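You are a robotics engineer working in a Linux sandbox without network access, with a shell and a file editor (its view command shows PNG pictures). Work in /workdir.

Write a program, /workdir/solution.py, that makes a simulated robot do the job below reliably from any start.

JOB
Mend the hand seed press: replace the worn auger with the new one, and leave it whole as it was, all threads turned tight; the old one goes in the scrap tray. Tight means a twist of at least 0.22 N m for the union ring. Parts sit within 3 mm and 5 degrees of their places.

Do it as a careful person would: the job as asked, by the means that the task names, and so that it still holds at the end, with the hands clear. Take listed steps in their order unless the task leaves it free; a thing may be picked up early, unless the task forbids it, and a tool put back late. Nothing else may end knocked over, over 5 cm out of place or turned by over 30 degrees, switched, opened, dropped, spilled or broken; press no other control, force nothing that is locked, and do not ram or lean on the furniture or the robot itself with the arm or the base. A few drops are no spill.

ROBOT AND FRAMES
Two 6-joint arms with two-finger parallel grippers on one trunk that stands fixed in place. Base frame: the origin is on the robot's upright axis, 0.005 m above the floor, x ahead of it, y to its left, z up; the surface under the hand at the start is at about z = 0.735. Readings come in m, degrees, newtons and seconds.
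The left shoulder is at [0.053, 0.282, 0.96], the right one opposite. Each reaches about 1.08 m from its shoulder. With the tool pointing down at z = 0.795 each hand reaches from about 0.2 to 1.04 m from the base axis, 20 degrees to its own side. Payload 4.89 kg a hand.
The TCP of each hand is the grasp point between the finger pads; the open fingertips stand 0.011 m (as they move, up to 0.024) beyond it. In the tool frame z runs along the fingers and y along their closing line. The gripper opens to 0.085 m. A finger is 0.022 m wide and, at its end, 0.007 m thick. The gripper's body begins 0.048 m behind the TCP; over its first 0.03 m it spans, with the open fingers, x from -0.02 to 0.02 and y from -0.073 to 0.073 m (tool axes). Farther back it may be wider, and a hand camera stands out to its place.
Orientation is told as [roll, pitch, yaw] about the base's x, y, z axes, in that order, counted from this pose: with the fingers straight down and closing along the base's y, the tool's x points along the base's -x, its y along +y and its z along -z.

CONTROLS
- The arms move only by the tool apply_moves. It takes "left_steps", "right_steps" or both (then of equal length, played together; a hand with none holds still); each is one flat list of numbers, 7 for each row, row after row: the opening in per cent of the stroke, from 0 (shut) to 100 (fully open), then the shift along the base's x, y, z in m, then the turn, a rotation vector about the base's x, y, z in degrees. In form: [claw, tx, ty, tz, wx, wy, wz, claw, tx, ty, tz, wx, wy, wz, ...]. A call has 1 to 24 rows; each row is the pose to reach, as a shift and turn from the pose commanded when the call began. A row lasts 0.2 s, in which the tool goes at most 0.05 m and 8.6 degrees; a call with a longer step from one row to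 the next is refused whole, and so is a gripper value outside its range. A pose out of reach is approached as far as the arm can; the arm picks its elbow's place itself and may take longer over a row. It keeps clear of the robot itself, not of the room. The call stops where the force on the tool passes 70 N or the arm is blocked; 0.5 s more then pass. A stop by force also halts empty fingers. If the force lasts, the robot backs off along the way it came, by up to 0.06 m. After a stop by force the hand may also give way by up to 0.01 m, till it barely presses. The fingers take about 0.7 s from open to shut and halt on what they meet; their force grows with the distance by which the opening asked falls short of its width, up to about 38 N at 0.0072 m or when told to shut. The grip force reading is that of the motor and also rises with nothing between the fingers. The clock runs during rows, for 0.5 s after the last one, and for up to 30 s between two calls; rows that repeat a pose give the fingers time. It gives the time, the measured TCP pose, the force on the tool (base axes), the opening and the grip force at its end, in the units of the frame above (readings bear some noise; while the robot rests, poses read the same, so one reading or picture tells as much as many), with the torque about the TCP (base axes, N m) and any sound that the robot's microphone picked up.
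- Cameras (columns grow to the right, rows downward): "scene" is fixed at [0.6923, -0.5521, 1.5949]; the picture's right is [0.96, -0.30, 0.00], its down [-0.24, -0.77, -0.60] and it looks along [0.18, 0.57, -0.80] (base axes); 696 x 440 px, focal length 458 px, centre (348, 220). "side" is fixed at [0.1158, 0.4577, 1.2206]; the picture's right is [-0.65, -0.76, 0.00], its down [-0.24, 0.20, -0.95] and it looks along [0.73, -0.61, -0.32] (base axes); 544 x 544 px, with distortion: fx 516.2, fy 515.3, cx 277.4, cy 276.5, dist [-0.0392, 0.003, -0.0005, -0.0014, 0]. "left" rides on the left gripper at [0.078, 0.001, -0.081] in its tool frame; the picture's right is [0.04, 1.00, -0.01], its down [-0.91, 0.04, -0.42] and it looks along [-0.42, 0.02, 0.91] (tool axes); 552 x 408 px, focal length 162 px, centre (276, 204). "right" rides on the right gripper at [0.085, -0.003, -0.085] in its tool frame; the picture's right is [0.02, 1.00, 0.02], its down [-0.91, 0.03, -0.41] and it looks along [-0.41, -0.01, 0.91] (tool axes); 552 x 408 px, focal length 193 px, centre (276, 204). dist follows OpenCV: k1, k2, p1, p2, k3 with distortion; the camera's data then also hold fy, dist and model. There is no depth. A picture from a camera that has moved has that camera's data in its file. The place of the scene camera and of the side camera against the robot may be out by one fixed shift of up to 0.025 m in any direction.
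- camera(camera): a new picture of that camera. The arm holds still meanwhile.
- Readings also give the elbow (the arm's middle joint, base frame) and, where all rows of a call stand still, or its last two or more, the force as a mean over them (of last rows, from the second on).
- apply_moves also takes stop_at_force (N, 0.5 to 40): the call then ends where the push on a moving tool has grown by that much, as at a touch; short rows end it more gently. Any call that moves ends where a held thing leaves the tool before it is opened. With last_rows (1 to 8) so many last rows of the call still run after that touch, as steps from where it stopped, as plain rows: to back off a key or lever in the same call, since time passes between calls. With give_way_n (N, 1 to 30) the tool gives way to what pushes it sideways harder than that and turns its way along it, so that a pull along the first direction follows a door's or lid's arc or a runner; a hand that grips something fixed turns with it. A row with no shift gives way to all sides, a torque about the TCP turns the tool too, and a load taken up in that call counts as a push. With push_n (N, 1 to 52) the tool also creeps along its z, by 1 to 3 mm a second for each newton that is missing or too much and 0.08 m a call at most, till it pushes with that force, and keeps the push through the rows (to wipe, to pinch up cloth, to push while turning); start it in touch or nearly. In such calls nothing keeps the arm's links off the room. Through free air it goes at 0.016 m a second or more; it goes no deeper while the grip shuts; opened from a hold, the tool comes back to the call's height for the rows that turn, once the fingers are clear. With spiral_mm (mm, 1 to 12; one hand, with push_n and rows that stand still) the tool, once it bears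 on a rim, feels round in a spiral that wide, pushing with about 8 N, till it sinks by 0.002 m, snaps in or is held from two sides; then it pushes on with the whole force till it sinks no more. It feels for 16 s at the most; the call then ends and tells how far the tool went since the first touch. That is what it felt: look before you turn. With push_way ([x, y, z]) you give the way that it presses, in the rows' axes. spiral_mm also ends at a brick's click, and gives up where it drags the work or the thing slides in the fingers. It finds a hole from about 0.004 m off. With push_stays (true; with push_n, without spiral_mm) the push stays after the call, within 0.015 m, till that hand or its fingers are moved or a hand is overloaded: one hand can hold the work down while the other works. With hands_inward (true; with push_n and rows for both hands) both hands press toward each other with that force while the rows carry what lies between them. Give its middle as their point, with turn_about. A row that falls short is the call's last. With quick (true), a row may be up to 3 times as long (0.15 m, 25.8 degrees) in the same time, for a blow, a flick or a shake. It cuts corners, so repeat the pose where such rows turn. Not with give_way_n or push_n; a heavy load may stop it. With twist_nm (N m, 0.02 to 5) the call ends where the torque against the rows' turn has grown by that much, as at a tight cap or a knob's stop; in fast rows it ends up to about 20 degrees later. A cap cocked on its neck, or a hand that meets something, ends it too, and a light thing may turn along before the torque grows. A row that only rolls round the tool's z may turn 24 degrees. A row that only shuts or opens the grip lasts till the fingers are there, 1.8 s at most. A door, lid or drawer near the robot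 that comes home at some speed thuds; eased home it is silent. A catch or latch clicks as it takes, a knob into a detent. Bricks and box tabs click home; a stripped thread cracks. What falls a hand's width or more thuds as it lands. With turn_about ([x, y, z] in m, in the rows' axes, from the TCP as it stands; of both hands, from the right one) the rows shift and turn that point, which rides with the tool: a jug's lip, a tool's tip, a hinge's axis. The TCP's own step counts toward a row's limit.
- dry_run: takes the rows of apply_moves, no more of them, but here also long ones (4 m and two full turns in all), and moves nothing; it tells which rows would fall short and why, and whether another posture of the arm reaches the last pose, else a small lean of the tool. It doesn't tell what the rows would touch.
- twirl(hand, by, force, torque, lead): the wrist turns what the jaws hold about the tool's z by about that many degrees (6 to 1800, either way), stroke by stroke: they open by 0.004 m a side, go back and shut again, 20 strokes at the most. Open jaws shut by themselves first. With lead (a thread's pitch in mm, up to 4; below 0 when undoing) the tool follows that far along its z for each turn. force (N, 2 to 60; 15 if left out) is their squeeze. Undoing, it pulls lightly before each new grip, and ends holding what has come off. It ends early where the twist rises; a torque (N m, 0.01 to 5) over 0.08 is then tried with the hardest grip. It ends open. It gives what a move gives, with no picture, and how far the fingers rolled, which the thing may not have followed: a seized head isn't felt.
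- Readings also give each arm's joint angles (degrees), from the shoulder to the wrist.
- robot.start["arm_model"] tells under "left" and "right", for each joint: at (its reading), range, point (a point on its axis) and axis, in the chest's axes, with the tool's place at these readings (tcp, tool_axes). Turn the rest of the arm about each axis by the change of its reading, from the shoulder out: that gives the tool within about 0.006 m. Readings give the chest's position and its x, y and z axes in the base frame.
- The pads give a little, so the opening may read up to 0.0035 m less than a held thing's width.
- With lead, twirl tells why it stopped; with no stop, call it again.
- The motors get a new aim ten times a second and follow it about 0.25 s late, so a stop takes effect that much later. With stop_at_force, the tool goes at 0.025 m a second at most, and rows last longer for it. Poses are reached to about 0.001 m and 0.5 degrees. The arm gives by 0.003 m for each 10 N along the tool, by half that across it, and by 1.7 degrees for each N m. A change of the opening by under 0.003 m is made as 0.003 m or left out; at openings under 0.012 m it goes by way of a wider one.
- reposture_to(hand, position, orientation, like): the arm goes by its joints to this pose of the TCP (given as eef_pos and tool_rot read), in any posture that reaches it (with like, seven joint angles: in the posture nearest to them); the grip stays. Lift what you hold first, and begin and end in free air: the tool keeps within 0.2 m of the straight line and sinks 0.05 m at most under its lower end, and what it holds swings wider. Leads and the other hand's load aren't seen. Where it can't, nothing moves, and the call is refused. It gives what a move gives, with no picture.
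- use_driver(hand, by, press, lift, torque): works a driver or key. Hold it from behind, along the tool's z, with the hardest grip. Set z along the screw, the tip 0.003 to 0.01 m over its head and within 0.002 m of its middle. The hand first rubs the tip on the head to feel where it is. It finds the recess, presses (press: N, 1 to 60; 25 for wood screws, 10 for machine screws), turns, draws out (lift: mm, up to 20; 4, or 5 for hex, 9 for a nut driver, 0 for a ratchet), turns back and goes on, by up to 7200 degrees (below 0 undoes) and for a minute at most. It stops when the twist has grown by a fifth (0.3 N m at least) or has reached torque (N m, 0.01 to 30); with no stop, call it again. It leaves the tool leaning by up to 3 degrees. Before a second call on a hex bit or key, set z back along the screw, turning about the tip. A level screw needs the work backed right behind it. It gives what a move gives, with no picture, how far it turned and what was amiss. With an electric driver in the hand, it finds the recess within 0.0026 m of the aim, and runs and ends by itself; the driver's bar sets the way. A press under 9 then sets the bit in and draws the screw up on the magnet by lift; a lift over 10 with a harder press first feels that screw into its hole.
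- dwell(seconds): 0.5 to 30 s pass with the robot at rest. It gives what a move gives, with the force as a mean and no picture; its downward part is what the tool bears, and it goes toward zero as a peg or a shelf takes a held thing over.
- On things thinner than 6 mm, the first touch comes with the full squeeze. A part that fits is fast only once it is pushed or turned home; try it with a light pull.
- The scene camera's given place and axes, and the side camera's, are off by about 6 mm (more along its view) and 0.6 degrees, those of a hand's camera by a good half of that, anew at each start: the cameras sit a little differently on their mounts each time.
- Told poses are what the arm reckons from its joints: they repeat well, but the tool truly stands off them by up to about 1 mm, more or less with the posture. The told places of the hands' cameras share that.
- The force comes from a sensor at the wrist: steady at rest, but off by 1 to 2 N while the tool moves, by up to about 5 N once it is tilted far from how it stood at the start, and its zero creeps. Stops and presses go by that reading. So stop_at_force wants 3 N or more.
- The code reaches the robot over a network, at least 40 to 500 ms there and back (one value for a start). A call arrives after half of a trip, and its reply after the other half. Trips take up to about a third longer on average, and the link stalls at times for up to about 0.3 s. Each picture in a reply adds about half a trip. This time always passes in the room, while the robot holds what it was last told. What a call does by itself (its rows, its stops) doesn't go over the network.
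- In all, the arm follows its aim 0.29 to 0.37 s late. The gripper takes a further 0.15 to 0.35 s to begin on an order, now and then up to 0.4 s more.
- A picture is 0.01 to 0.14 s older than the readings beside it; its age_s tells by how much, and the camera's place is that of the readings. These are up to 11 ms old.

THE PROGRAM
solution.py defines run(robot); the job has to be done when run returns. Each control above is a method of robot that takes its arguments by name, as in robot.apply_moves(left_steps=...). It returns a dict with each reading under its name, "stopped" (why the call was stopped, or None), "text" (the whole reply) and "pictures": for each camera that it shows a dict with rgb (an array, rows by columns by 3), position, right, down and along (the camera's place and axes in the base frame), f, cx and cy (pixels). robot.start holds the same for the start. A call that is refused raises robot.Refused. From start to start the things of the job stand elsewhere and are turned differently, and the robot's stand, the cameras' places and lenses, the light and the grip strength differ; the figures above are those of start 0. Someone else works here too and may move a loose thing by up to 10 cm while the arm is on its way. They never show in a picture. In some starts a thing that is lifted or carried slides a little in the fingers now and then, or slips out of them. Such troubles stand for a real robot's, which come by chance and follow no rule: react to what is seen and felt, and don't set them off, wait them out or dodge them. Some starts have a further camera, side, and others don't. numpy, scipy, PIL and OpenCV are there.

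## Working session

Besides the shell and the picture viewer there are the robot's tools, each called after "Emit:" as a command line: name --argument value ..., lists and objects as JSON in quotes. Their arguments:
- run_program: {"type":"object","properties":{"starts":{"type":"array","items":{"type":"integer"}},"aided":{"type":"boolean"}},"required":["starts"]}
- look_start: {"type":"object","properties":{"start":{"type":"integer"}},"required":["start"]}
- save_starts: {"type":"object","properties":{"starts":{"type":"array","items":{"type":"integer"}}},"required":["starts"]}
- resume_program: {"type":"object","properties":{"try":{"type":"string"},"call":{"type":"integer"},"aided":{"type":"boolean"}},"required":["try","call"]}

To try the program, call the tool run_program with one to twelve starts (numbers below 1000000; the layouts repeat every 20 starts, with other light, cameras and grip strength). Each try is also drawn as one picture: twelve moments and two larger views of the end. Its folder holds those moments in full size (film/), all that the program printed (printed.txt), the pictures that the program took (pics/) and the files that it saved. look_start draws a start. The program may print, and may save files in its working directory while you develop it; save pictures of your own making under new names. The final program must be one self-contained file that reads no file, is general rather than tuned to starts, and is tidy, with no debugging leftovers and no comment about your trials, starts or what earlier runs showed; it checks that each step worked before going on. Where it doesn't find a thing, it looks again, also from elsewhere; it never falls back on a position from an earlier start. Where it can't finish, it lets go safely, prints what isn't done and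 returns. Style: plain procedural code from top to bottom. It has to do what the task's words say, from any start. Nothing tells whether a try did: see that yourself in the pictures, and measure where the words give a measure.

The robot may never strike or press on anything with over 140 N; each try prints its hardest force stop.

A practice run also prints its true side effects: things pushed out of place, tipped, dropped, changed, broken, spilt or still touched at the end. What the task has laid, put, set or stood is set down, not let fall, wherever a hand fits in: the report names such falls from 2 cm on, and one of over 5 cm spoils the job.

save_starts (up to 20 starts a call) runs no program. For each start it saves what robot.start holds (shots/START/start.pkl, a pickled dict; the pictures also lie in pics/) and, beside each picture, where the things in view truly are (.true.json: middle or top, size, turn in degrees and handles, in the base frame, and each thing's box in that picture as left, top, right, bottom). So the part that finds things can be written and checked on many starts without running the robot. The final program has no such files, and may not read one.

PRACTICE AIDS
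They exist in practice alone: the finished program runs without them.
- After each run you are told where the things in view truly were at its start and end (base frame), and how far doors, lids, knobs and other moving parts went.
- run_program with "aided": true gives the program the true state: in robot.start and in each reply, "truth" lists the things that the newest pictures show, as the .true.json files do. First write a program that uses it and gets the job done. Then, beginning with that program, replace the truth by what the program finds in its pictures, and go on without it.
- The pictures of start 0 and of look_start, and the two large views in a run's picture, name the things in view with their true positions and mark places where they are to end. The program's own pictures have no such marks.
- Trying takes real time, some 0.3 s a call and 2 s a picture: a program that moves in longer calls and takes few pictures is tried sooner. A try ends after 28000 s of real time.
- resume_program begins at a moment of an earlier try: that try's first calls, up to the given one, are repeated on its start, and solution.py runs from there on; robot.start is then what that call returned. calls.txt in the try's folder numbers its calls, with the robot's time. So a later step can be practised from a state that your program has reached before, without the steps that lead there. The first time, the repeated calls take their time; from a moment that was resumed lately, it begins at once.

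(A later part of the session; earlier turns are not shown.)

View /workdir/dev/m_scene0.png

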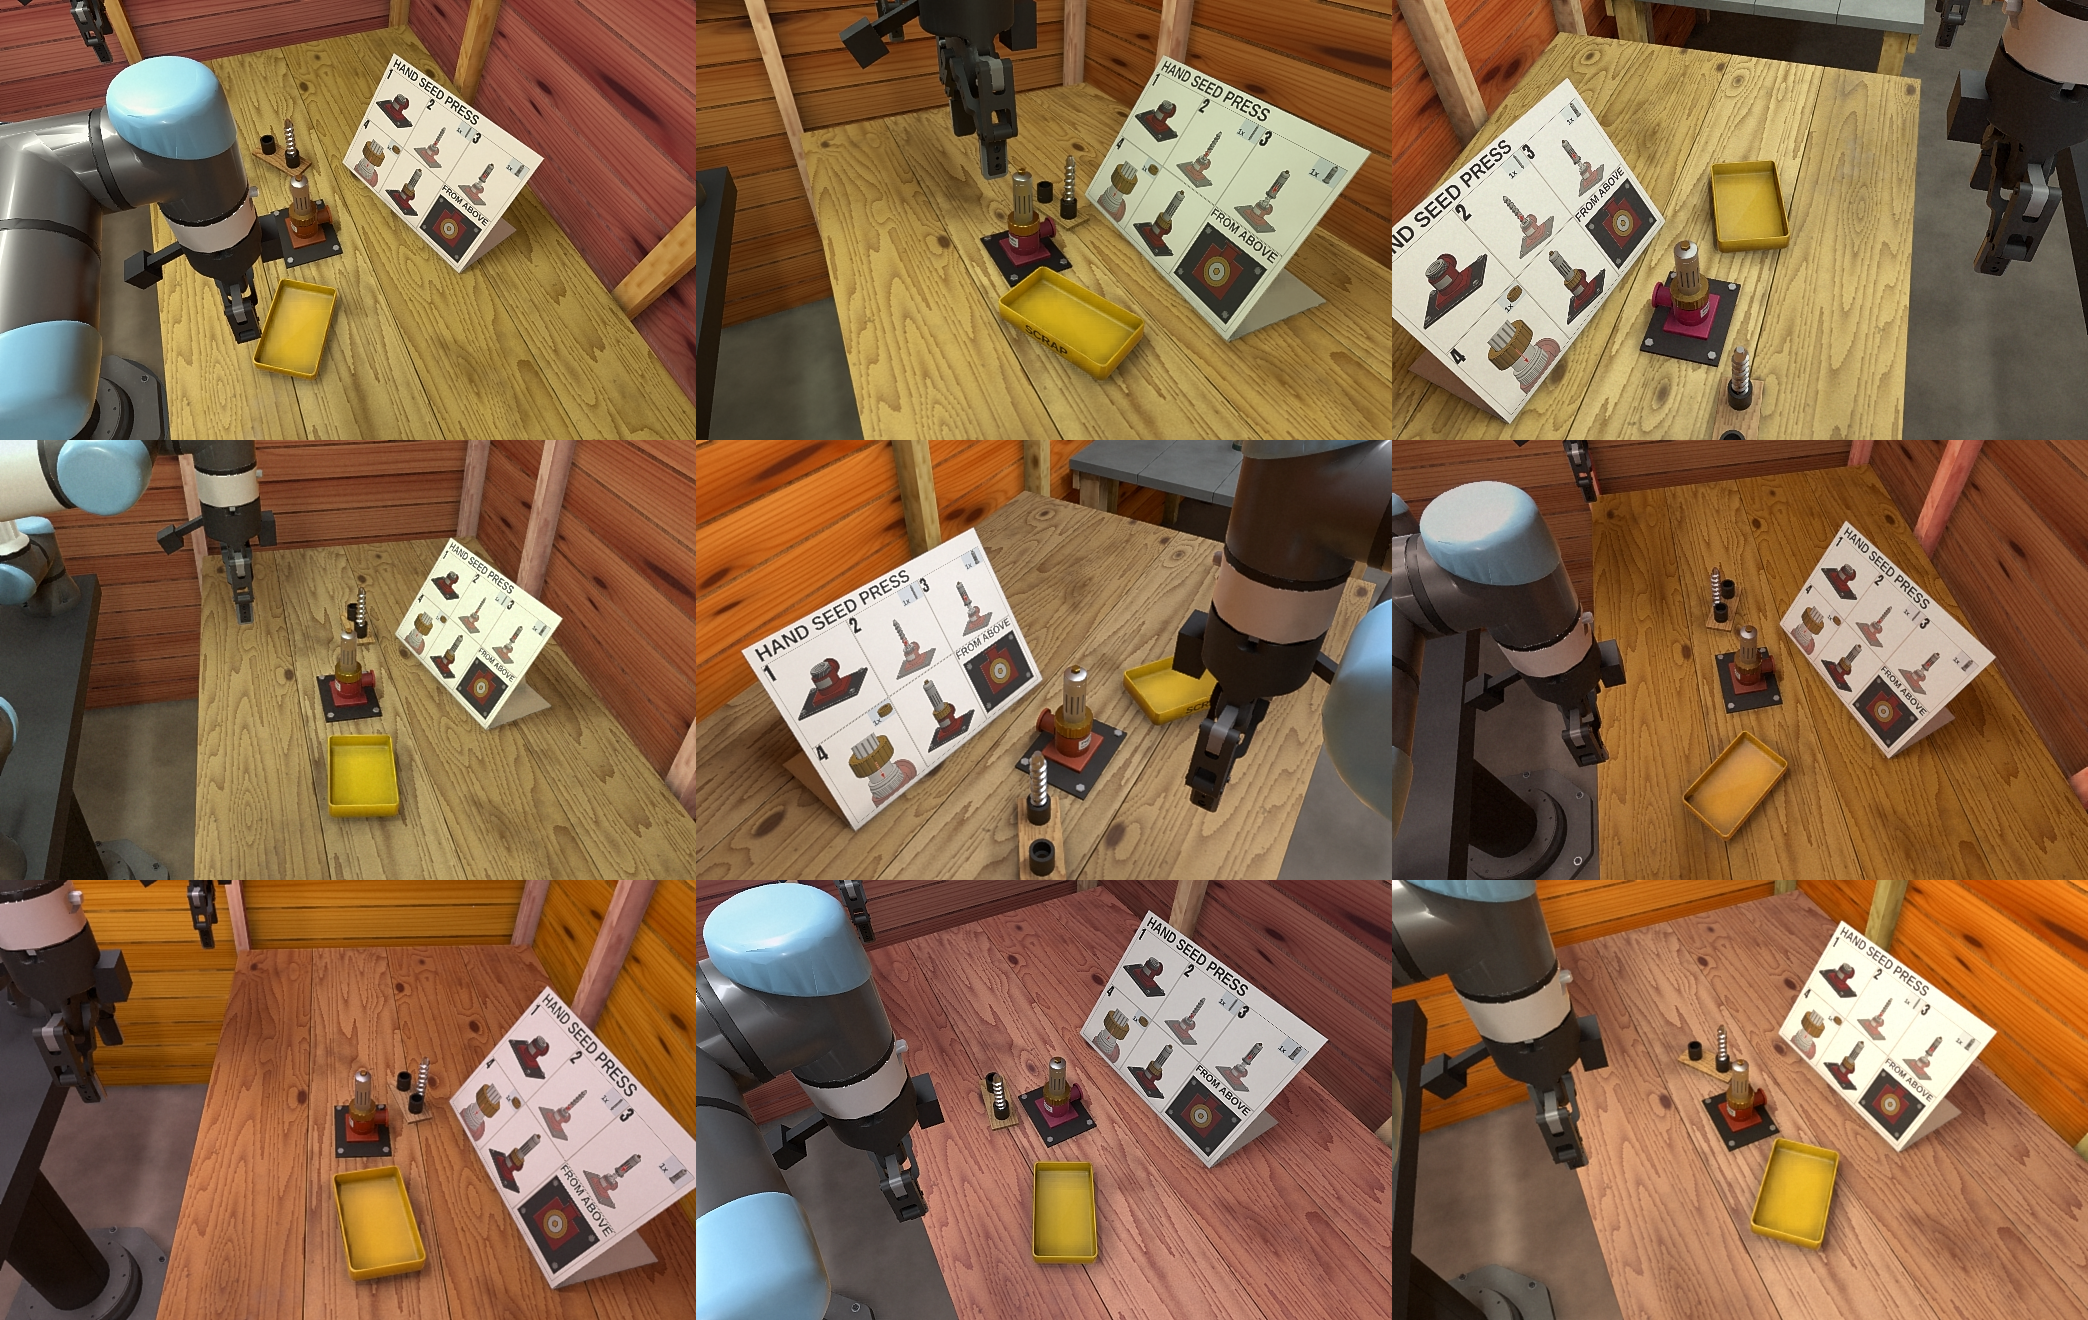

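View /workdir/dev/m_side0.png

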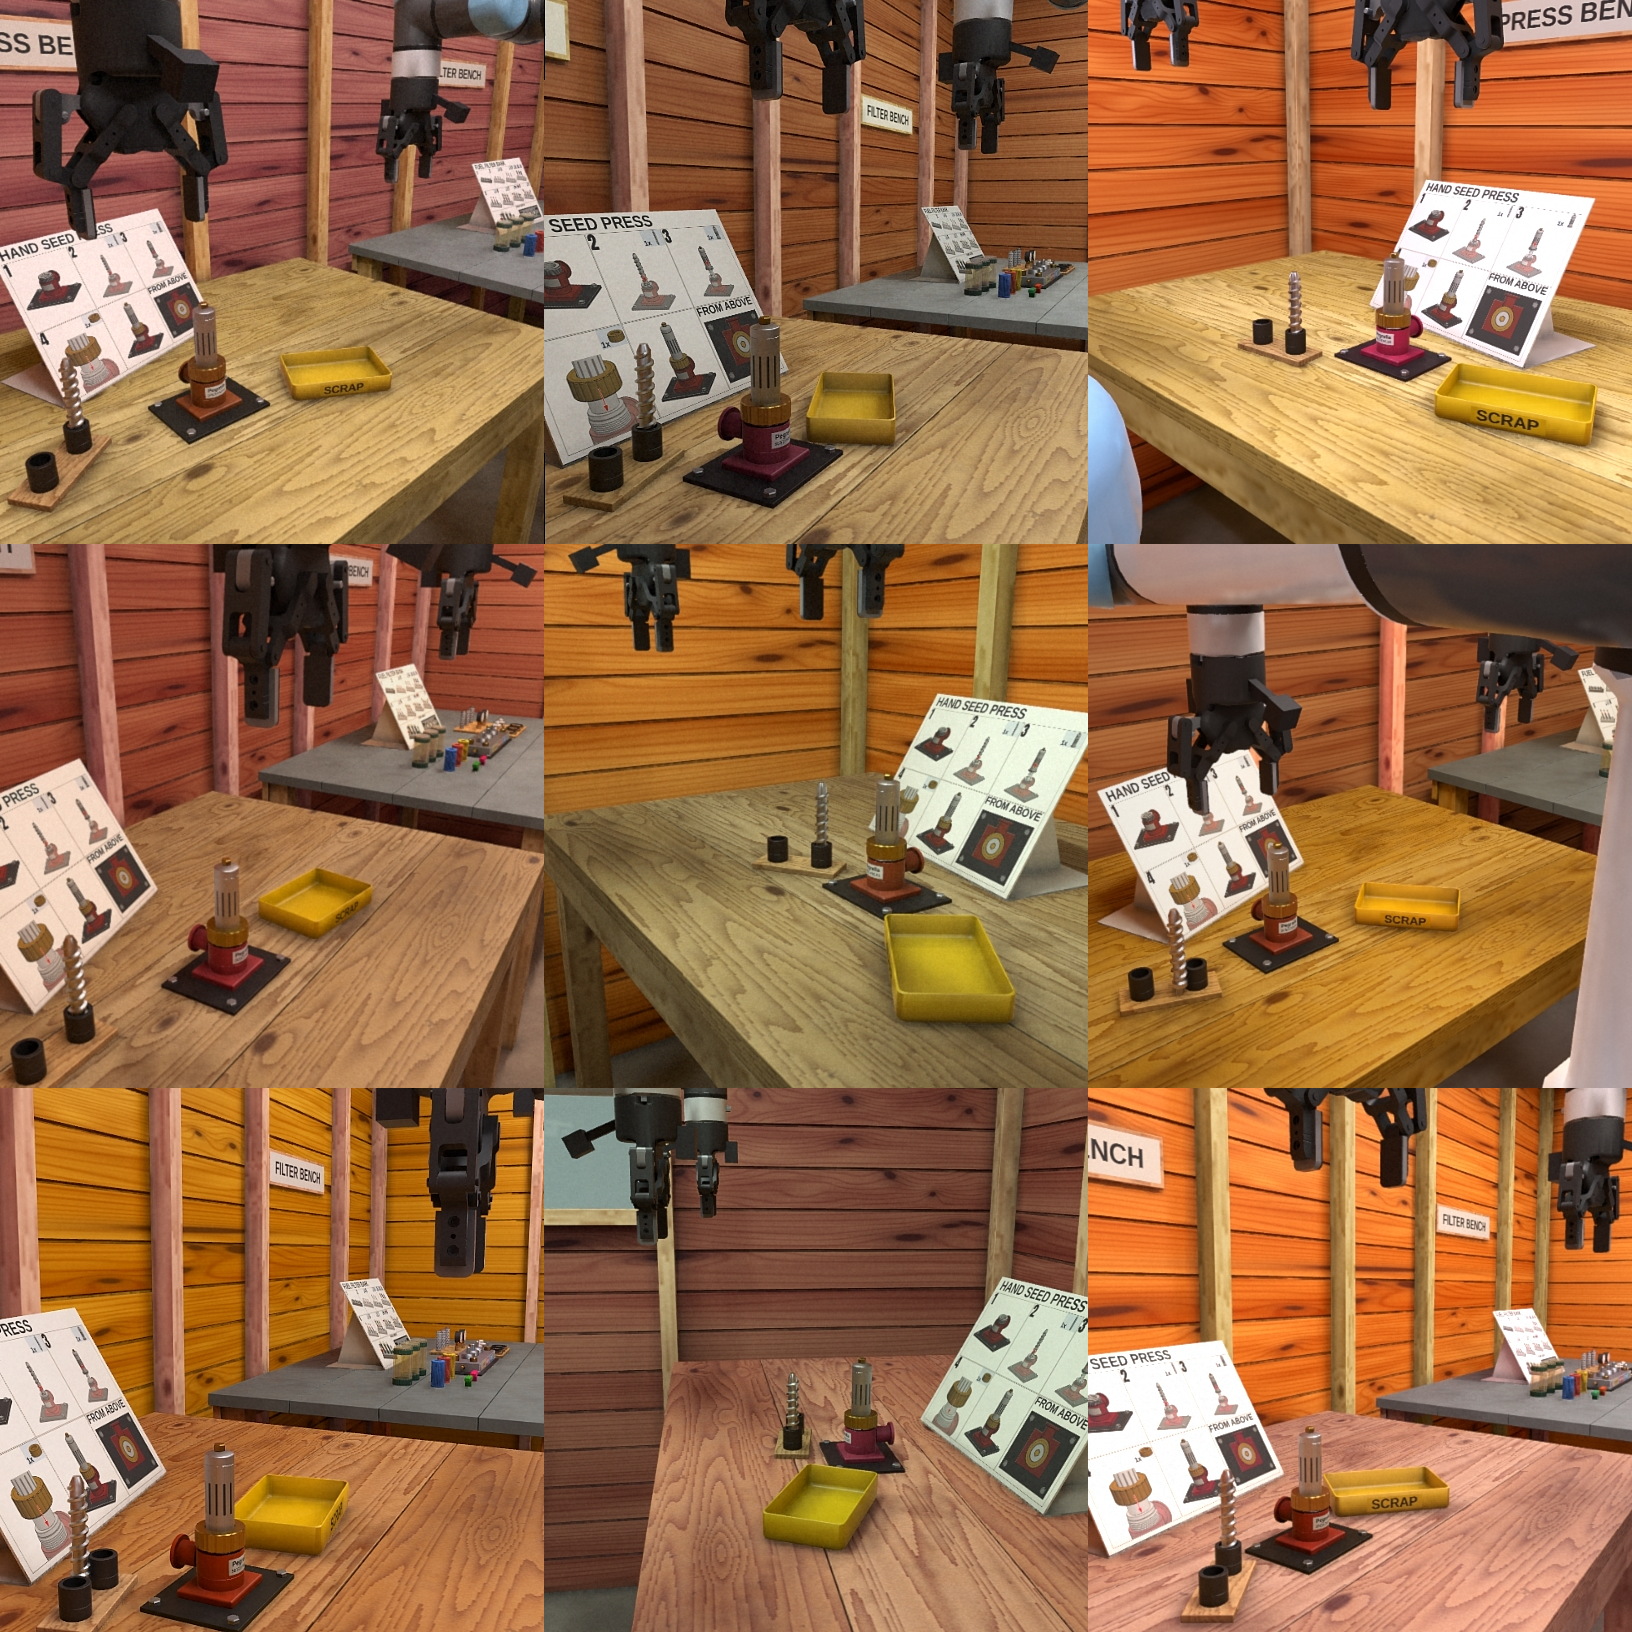

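View /workdir/dev/m_side1.png

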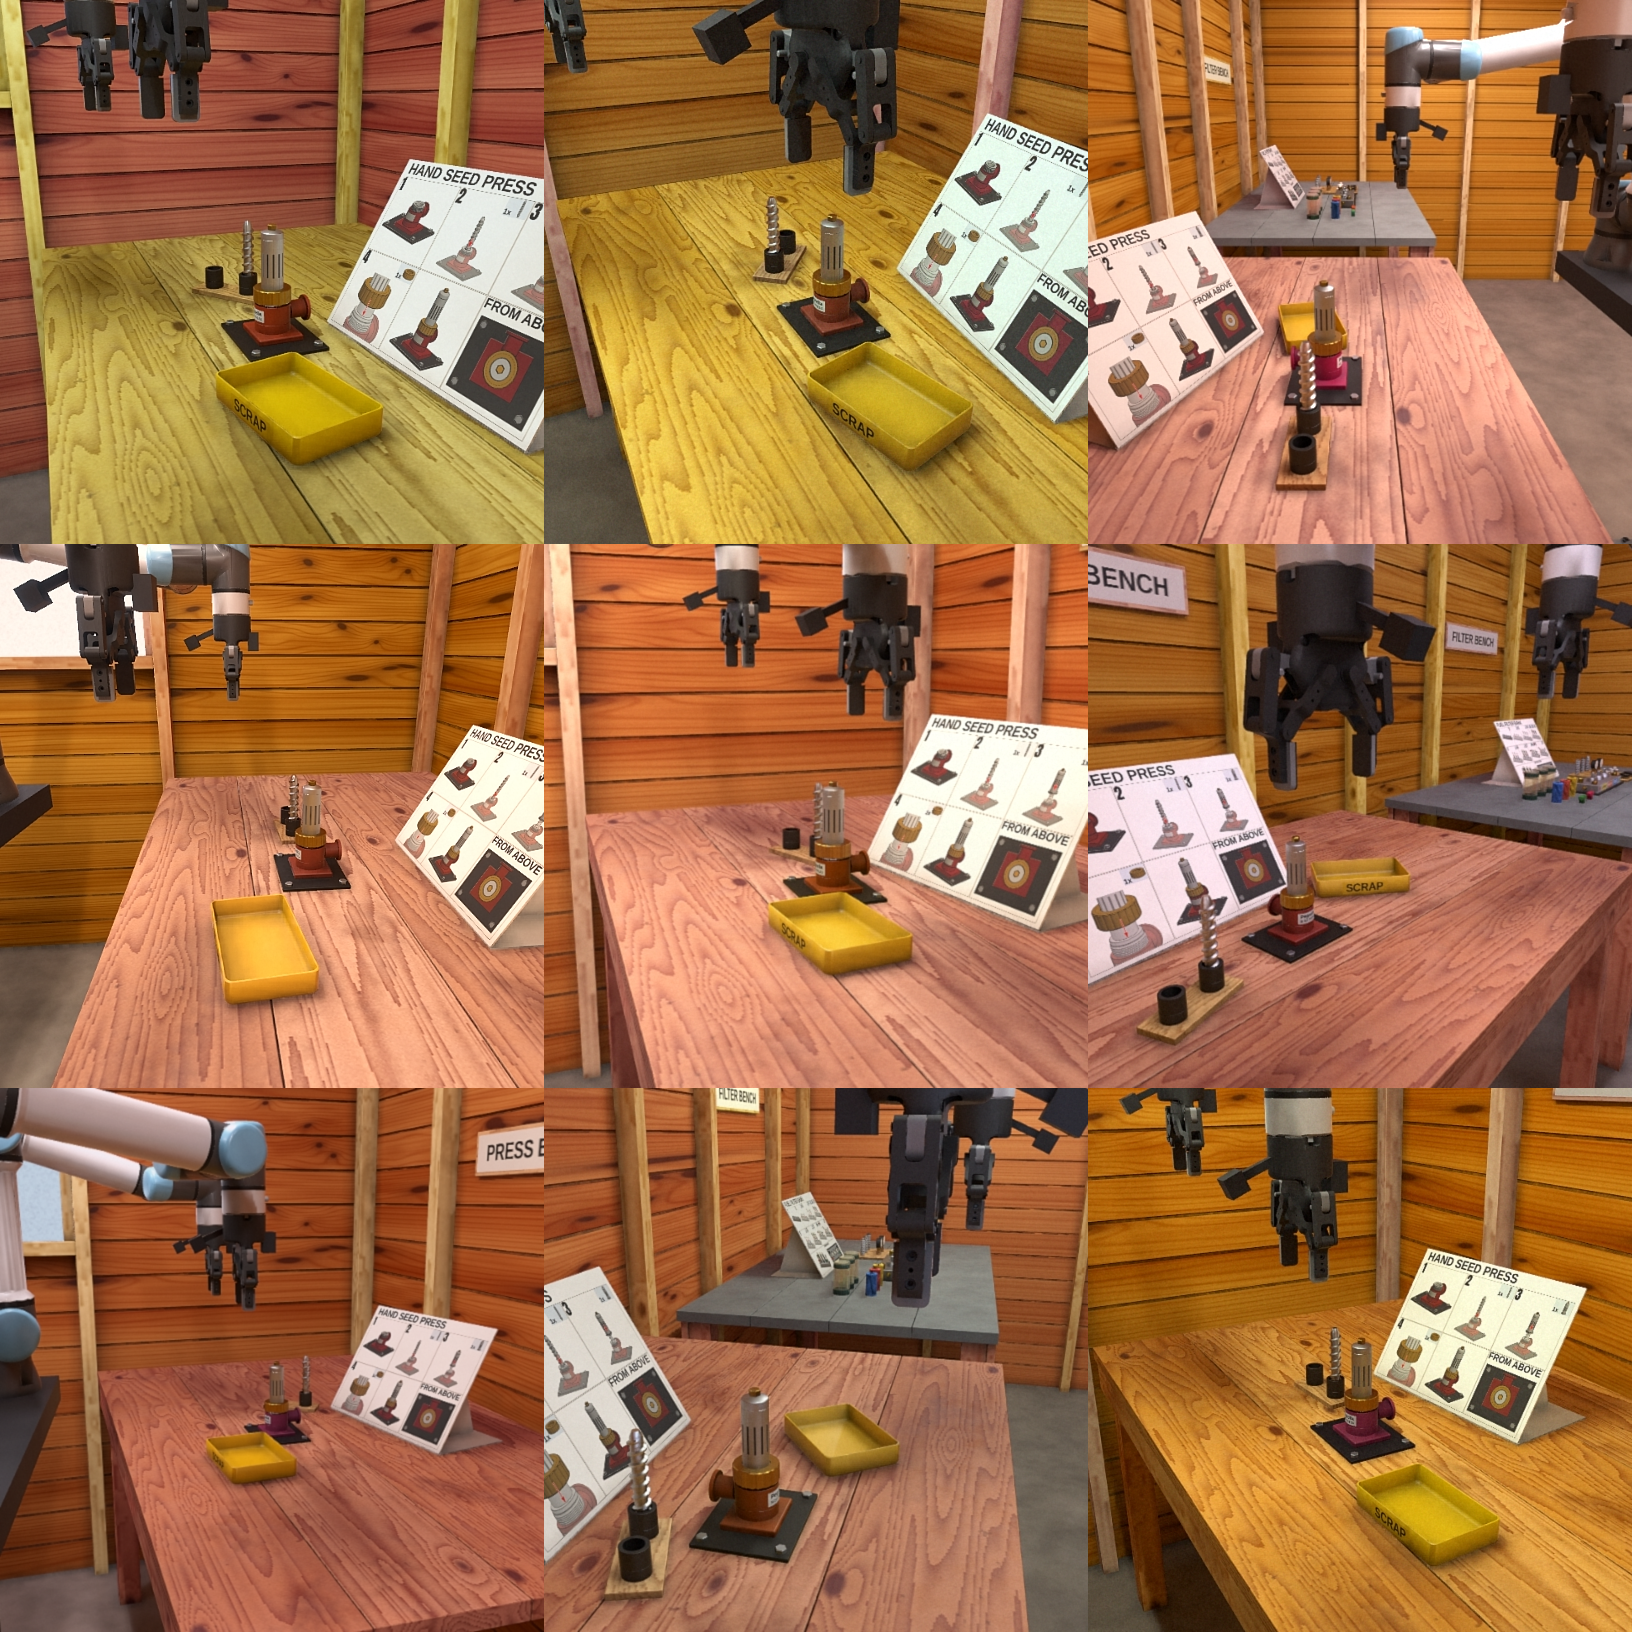

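View /workdir/dev/m_scene1.png

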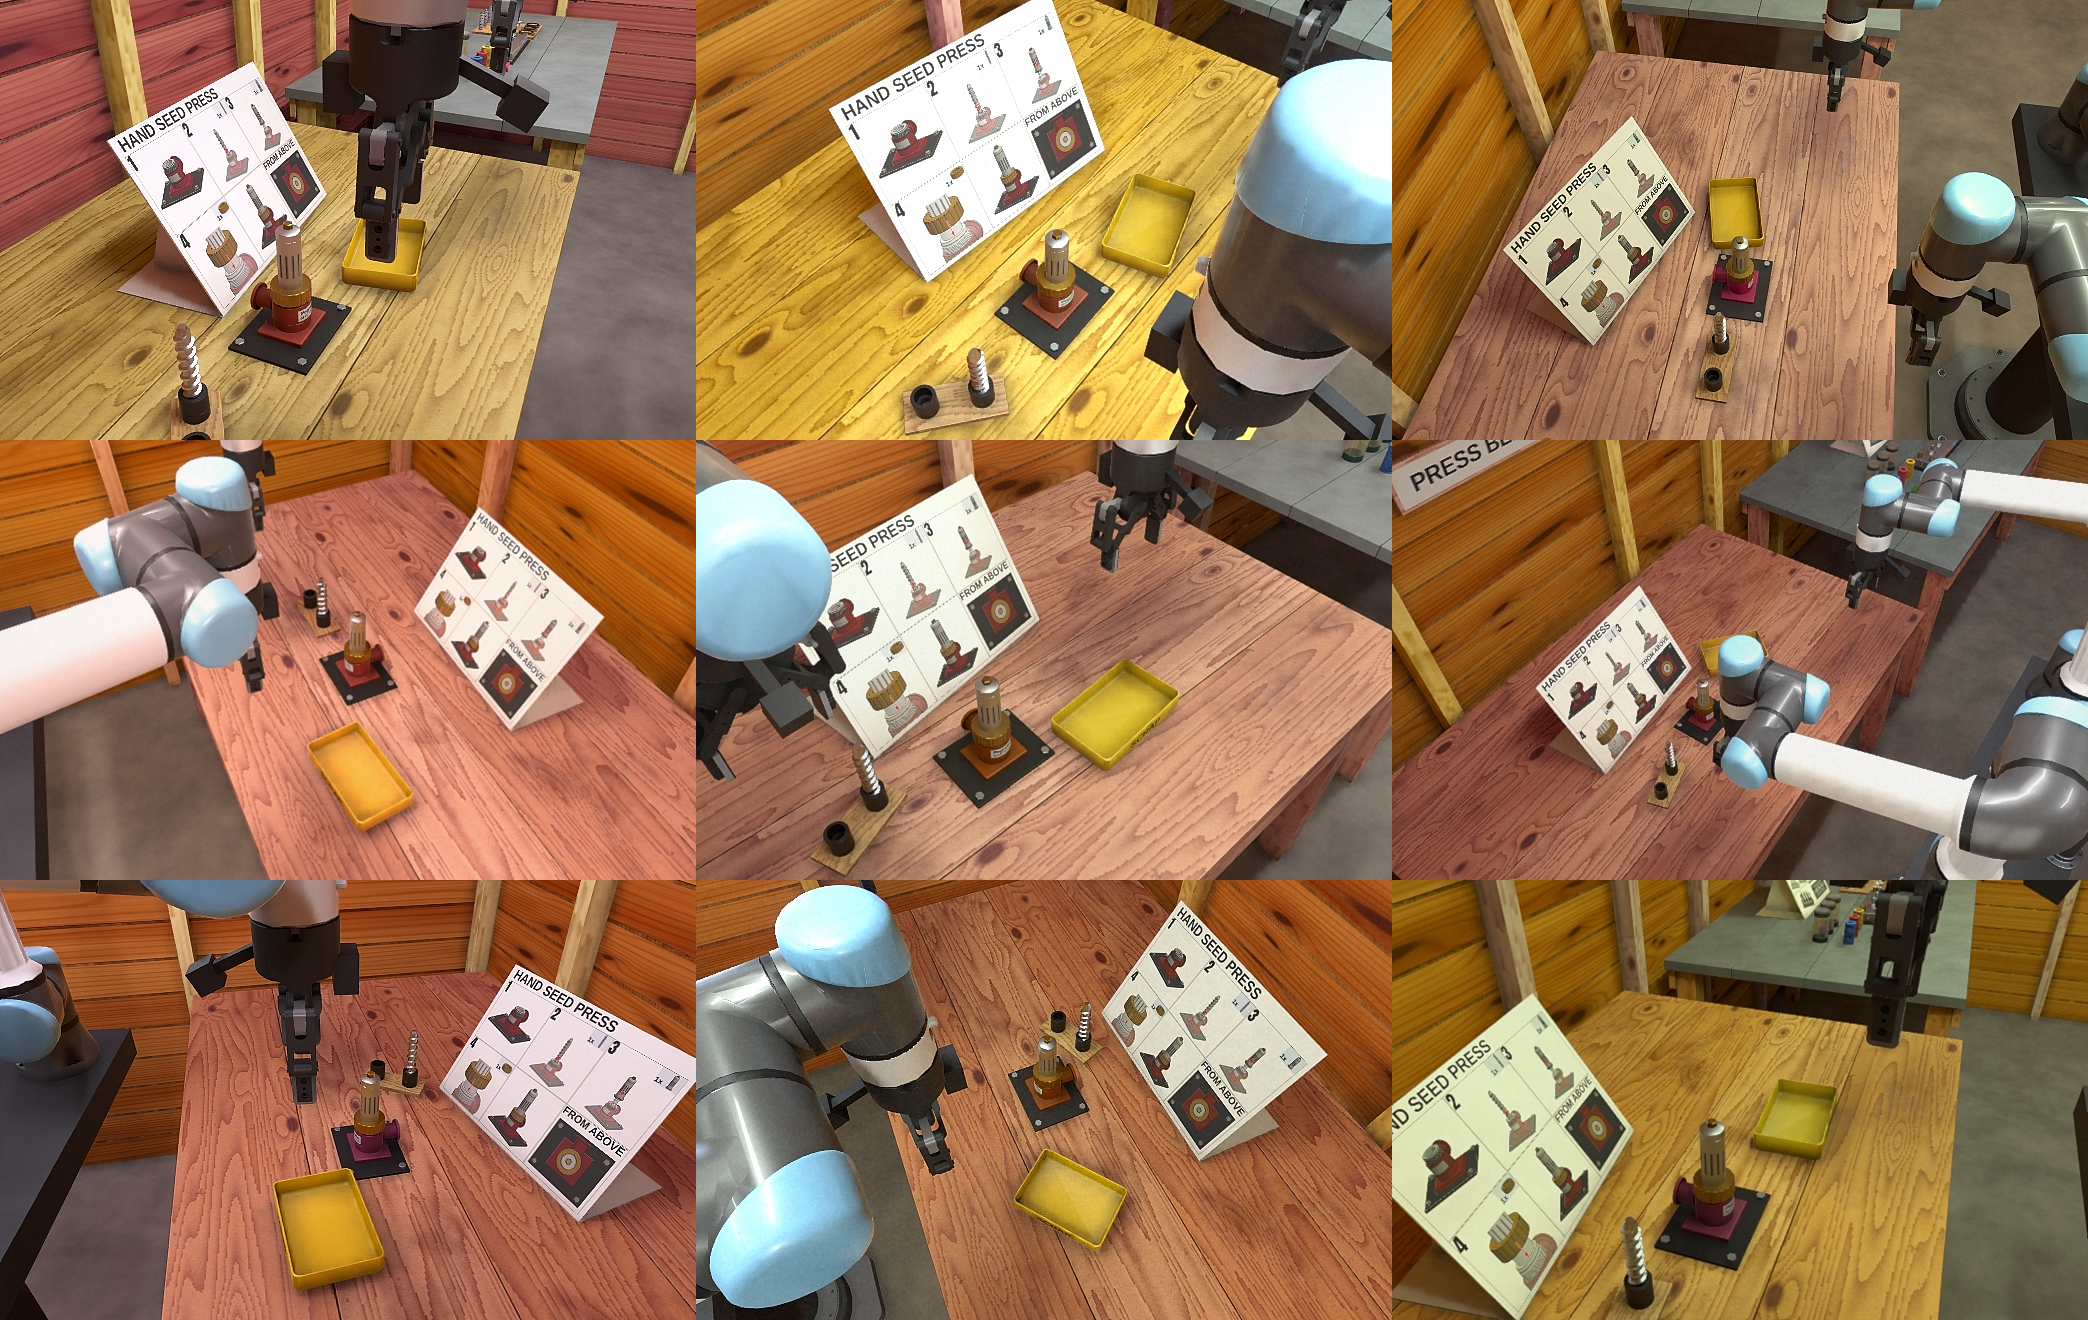

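```bash
cd /workdir && cat > dev/lib.py <<'E'
import pickle,json,glob,numpy as np,cv2
from PIL import Image
def load(s):
    d=pickle.load(open(f'/workdir/shots/{s}/start.pkl','rb'))
    T={}
    for f in glob.glob(f'/workdir/shots/{s}/pics/*.true.json'):
        for t in json.load(open(f))['things']: T[t['name']]=t
    return d,T
def proj(p,X):
    X=np.asarray(X,float)-np.asarray(p['position'])
    z=X@np.asarray(p['along']);x=X@np.asarray(p['right'])/z;y=X@np.asarray(p['down'])/z
    if 'dist' in p:
        k1,k2,p1,p2,k3=p['dist'];r2=x*x+y*y;g=1+k1*r2+k2*r2**2+k3*r2**3
        x,y=x*g+2*p1*x*y+p2*(r2+2*x*x),y*g+p1*(r2+2*y*y)+2*p2*x*y
    return np.stack([p['f']*x+p['cx'],p.get('fy',p['f'])*y+p['cy']],-1)
def montage(ims,n,path):
    ims=[np.asarray(i) for i in ims]
    h=max(i.shape[0] for i in ims);w=max(i.shape[1] for i in ims)
    M=np.zeros((h*((len(ims)+n-1)//n),w*n,3),np.uint8)
    for k,i in enumerate(ims):
        if i.ndim==2:i=np.dstack([i]*3)
        M[k//n*h:k//n*h+i.shape[0],k%n*w:k%n*w+i.shape[1]]=i[...,:3]
    Image.fromarray(M).save(path)
def crop(p,X,half,size):
    uv=proj(p,X);z=(np.asarray(X)-p['position'])@p['along'];r=half*p['f']/z
    return Image.fromarray(p['rgb']).transform((size,size),Image.EXTENT,(uv[0]-r,uv[1]-r,uv[0]+r,uv[1]+r),Image.BICUBIC)
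E
cat > dev/t1.py <<'E'
from lib import *
a=[];b=[]
for s in range(20):
    d,T=load(s)
    a.append(crop(d['pictures']['side'],np.array(T['new auger']['centre'])-[0,0,.01],.1,380))
    b.append(crop(d['pictures']['side'],np.array(T['union ring']['centre'])+[0,0,.015],.11,380))
    print(s,{c:p.get('model') for c,p in d['pictures'].items()}, d['pictures']['side']['dist'])
montage(a,5,'/workdir/dev/a.png');montage(b,5,'/workdir/dev/b.png')
E
python3 dev/t1.py
```

```text
0 {'scene': None, 'right': None, 'left': None, 'side': 'radial'} [-0.0392  0.003  -0.0005 -0.0014  0.    ]
1 {'scene': None, 'right': None, 'left': None, 'side': 'radial'} [-0.025   0.0147 -0.0001 -0.0005  0.    ]
2 {'scene': None, 'right': None, 'left': None, 'side': 'radial'} [ 0.0082 -0.0128 -0.0005  0.0002  0.    ]
3 {'scene': None, 'right': None, 'left': None, 'side': 'radial'} [-0.023   0.0049 -0.0005  0.0001  0.    ]
4 {'scene': None, 'right': None, 'left': None, 'side': 'radial'} [ 0.0234 -0.0099  0.0016  0.0011  0.    ]
5 {'scene': None, 'right': None, 'left': None, 'side': 'radial'} [0.0253 0.0045 0.0004 0.001  0.    ]
6 {'scene': None, 'right': None, 'left': None, 'side': 'radial'} [-0.0501  0.0242  0.0004 -0.0001  0.    ]
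7 {'scene': None, 'right': None, 'left': None, 'side': 'radial'} [-0.0166  0.017   0.0019  0.0005  0.    ]
8 {'scene': None, 'right': None, 'left': None, 'side': 'radial'} [ 0.007   0.0027  0.0002 -0.0006  0.    ]
9 {'scene': None, 'right': None, 'left': None, 'side': 'radial'} [-0.0335  0.0192  0.001   0.0004  0.    ]
10 {'scene': None, 'right': None, 'left': None, 'side': 'radial'} [ 0.0013 -0.0013  0.0006  0.0005  0.    ]
11 {'scene': None, 'right': None, 'left': None, 'side': 'radial'} [-0.0423  0.0176 -0.0004 -0.0013  0.    ]
12 {'scene': None, 'right': None, 'left': None, 'side': 'radial'} [-0.0327  0.0166 -0.0011 -0.0013  0.    ]
13 {'scene': None, 'right': None, 'left': None, 'side': 'radial'} [ 0.0266 -0.0052 -0.0011 -0.0012  0.    ]
14 {'scene': None, 'right': None, 'left': None, 'side': 'radial'} [ 0.0226 -0.0073  0.0006  0.0011  0.    ]
15 {'scene': None, 'right': None, 'left': None, 'side': 'radial'} [ 0.0074  0.0149  0.0007 -0.0002  0.    ]
16 {'scene': None, 'right': None, 'left': None, 'side': 'radial'} [-0.051   0.0084 -0.0005 -0.0003  0.    ]
17 {'scene': None, 'right': None, 'left': None, 'side': 'radial'} [-0.011  -0.0062 -0.001  -0.0004  0.    ]
18 {'scene': None, 'right': None, 'left': None, 'side': 'radial'} [-0.033   0.007  -0.0004  0.0002  0.    ]
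19 {'scene': None, 'right': None, 'left': None, 'side': 'radial'} [-0.012  -0.0177  0.0013  0.0009  0.    ]
```

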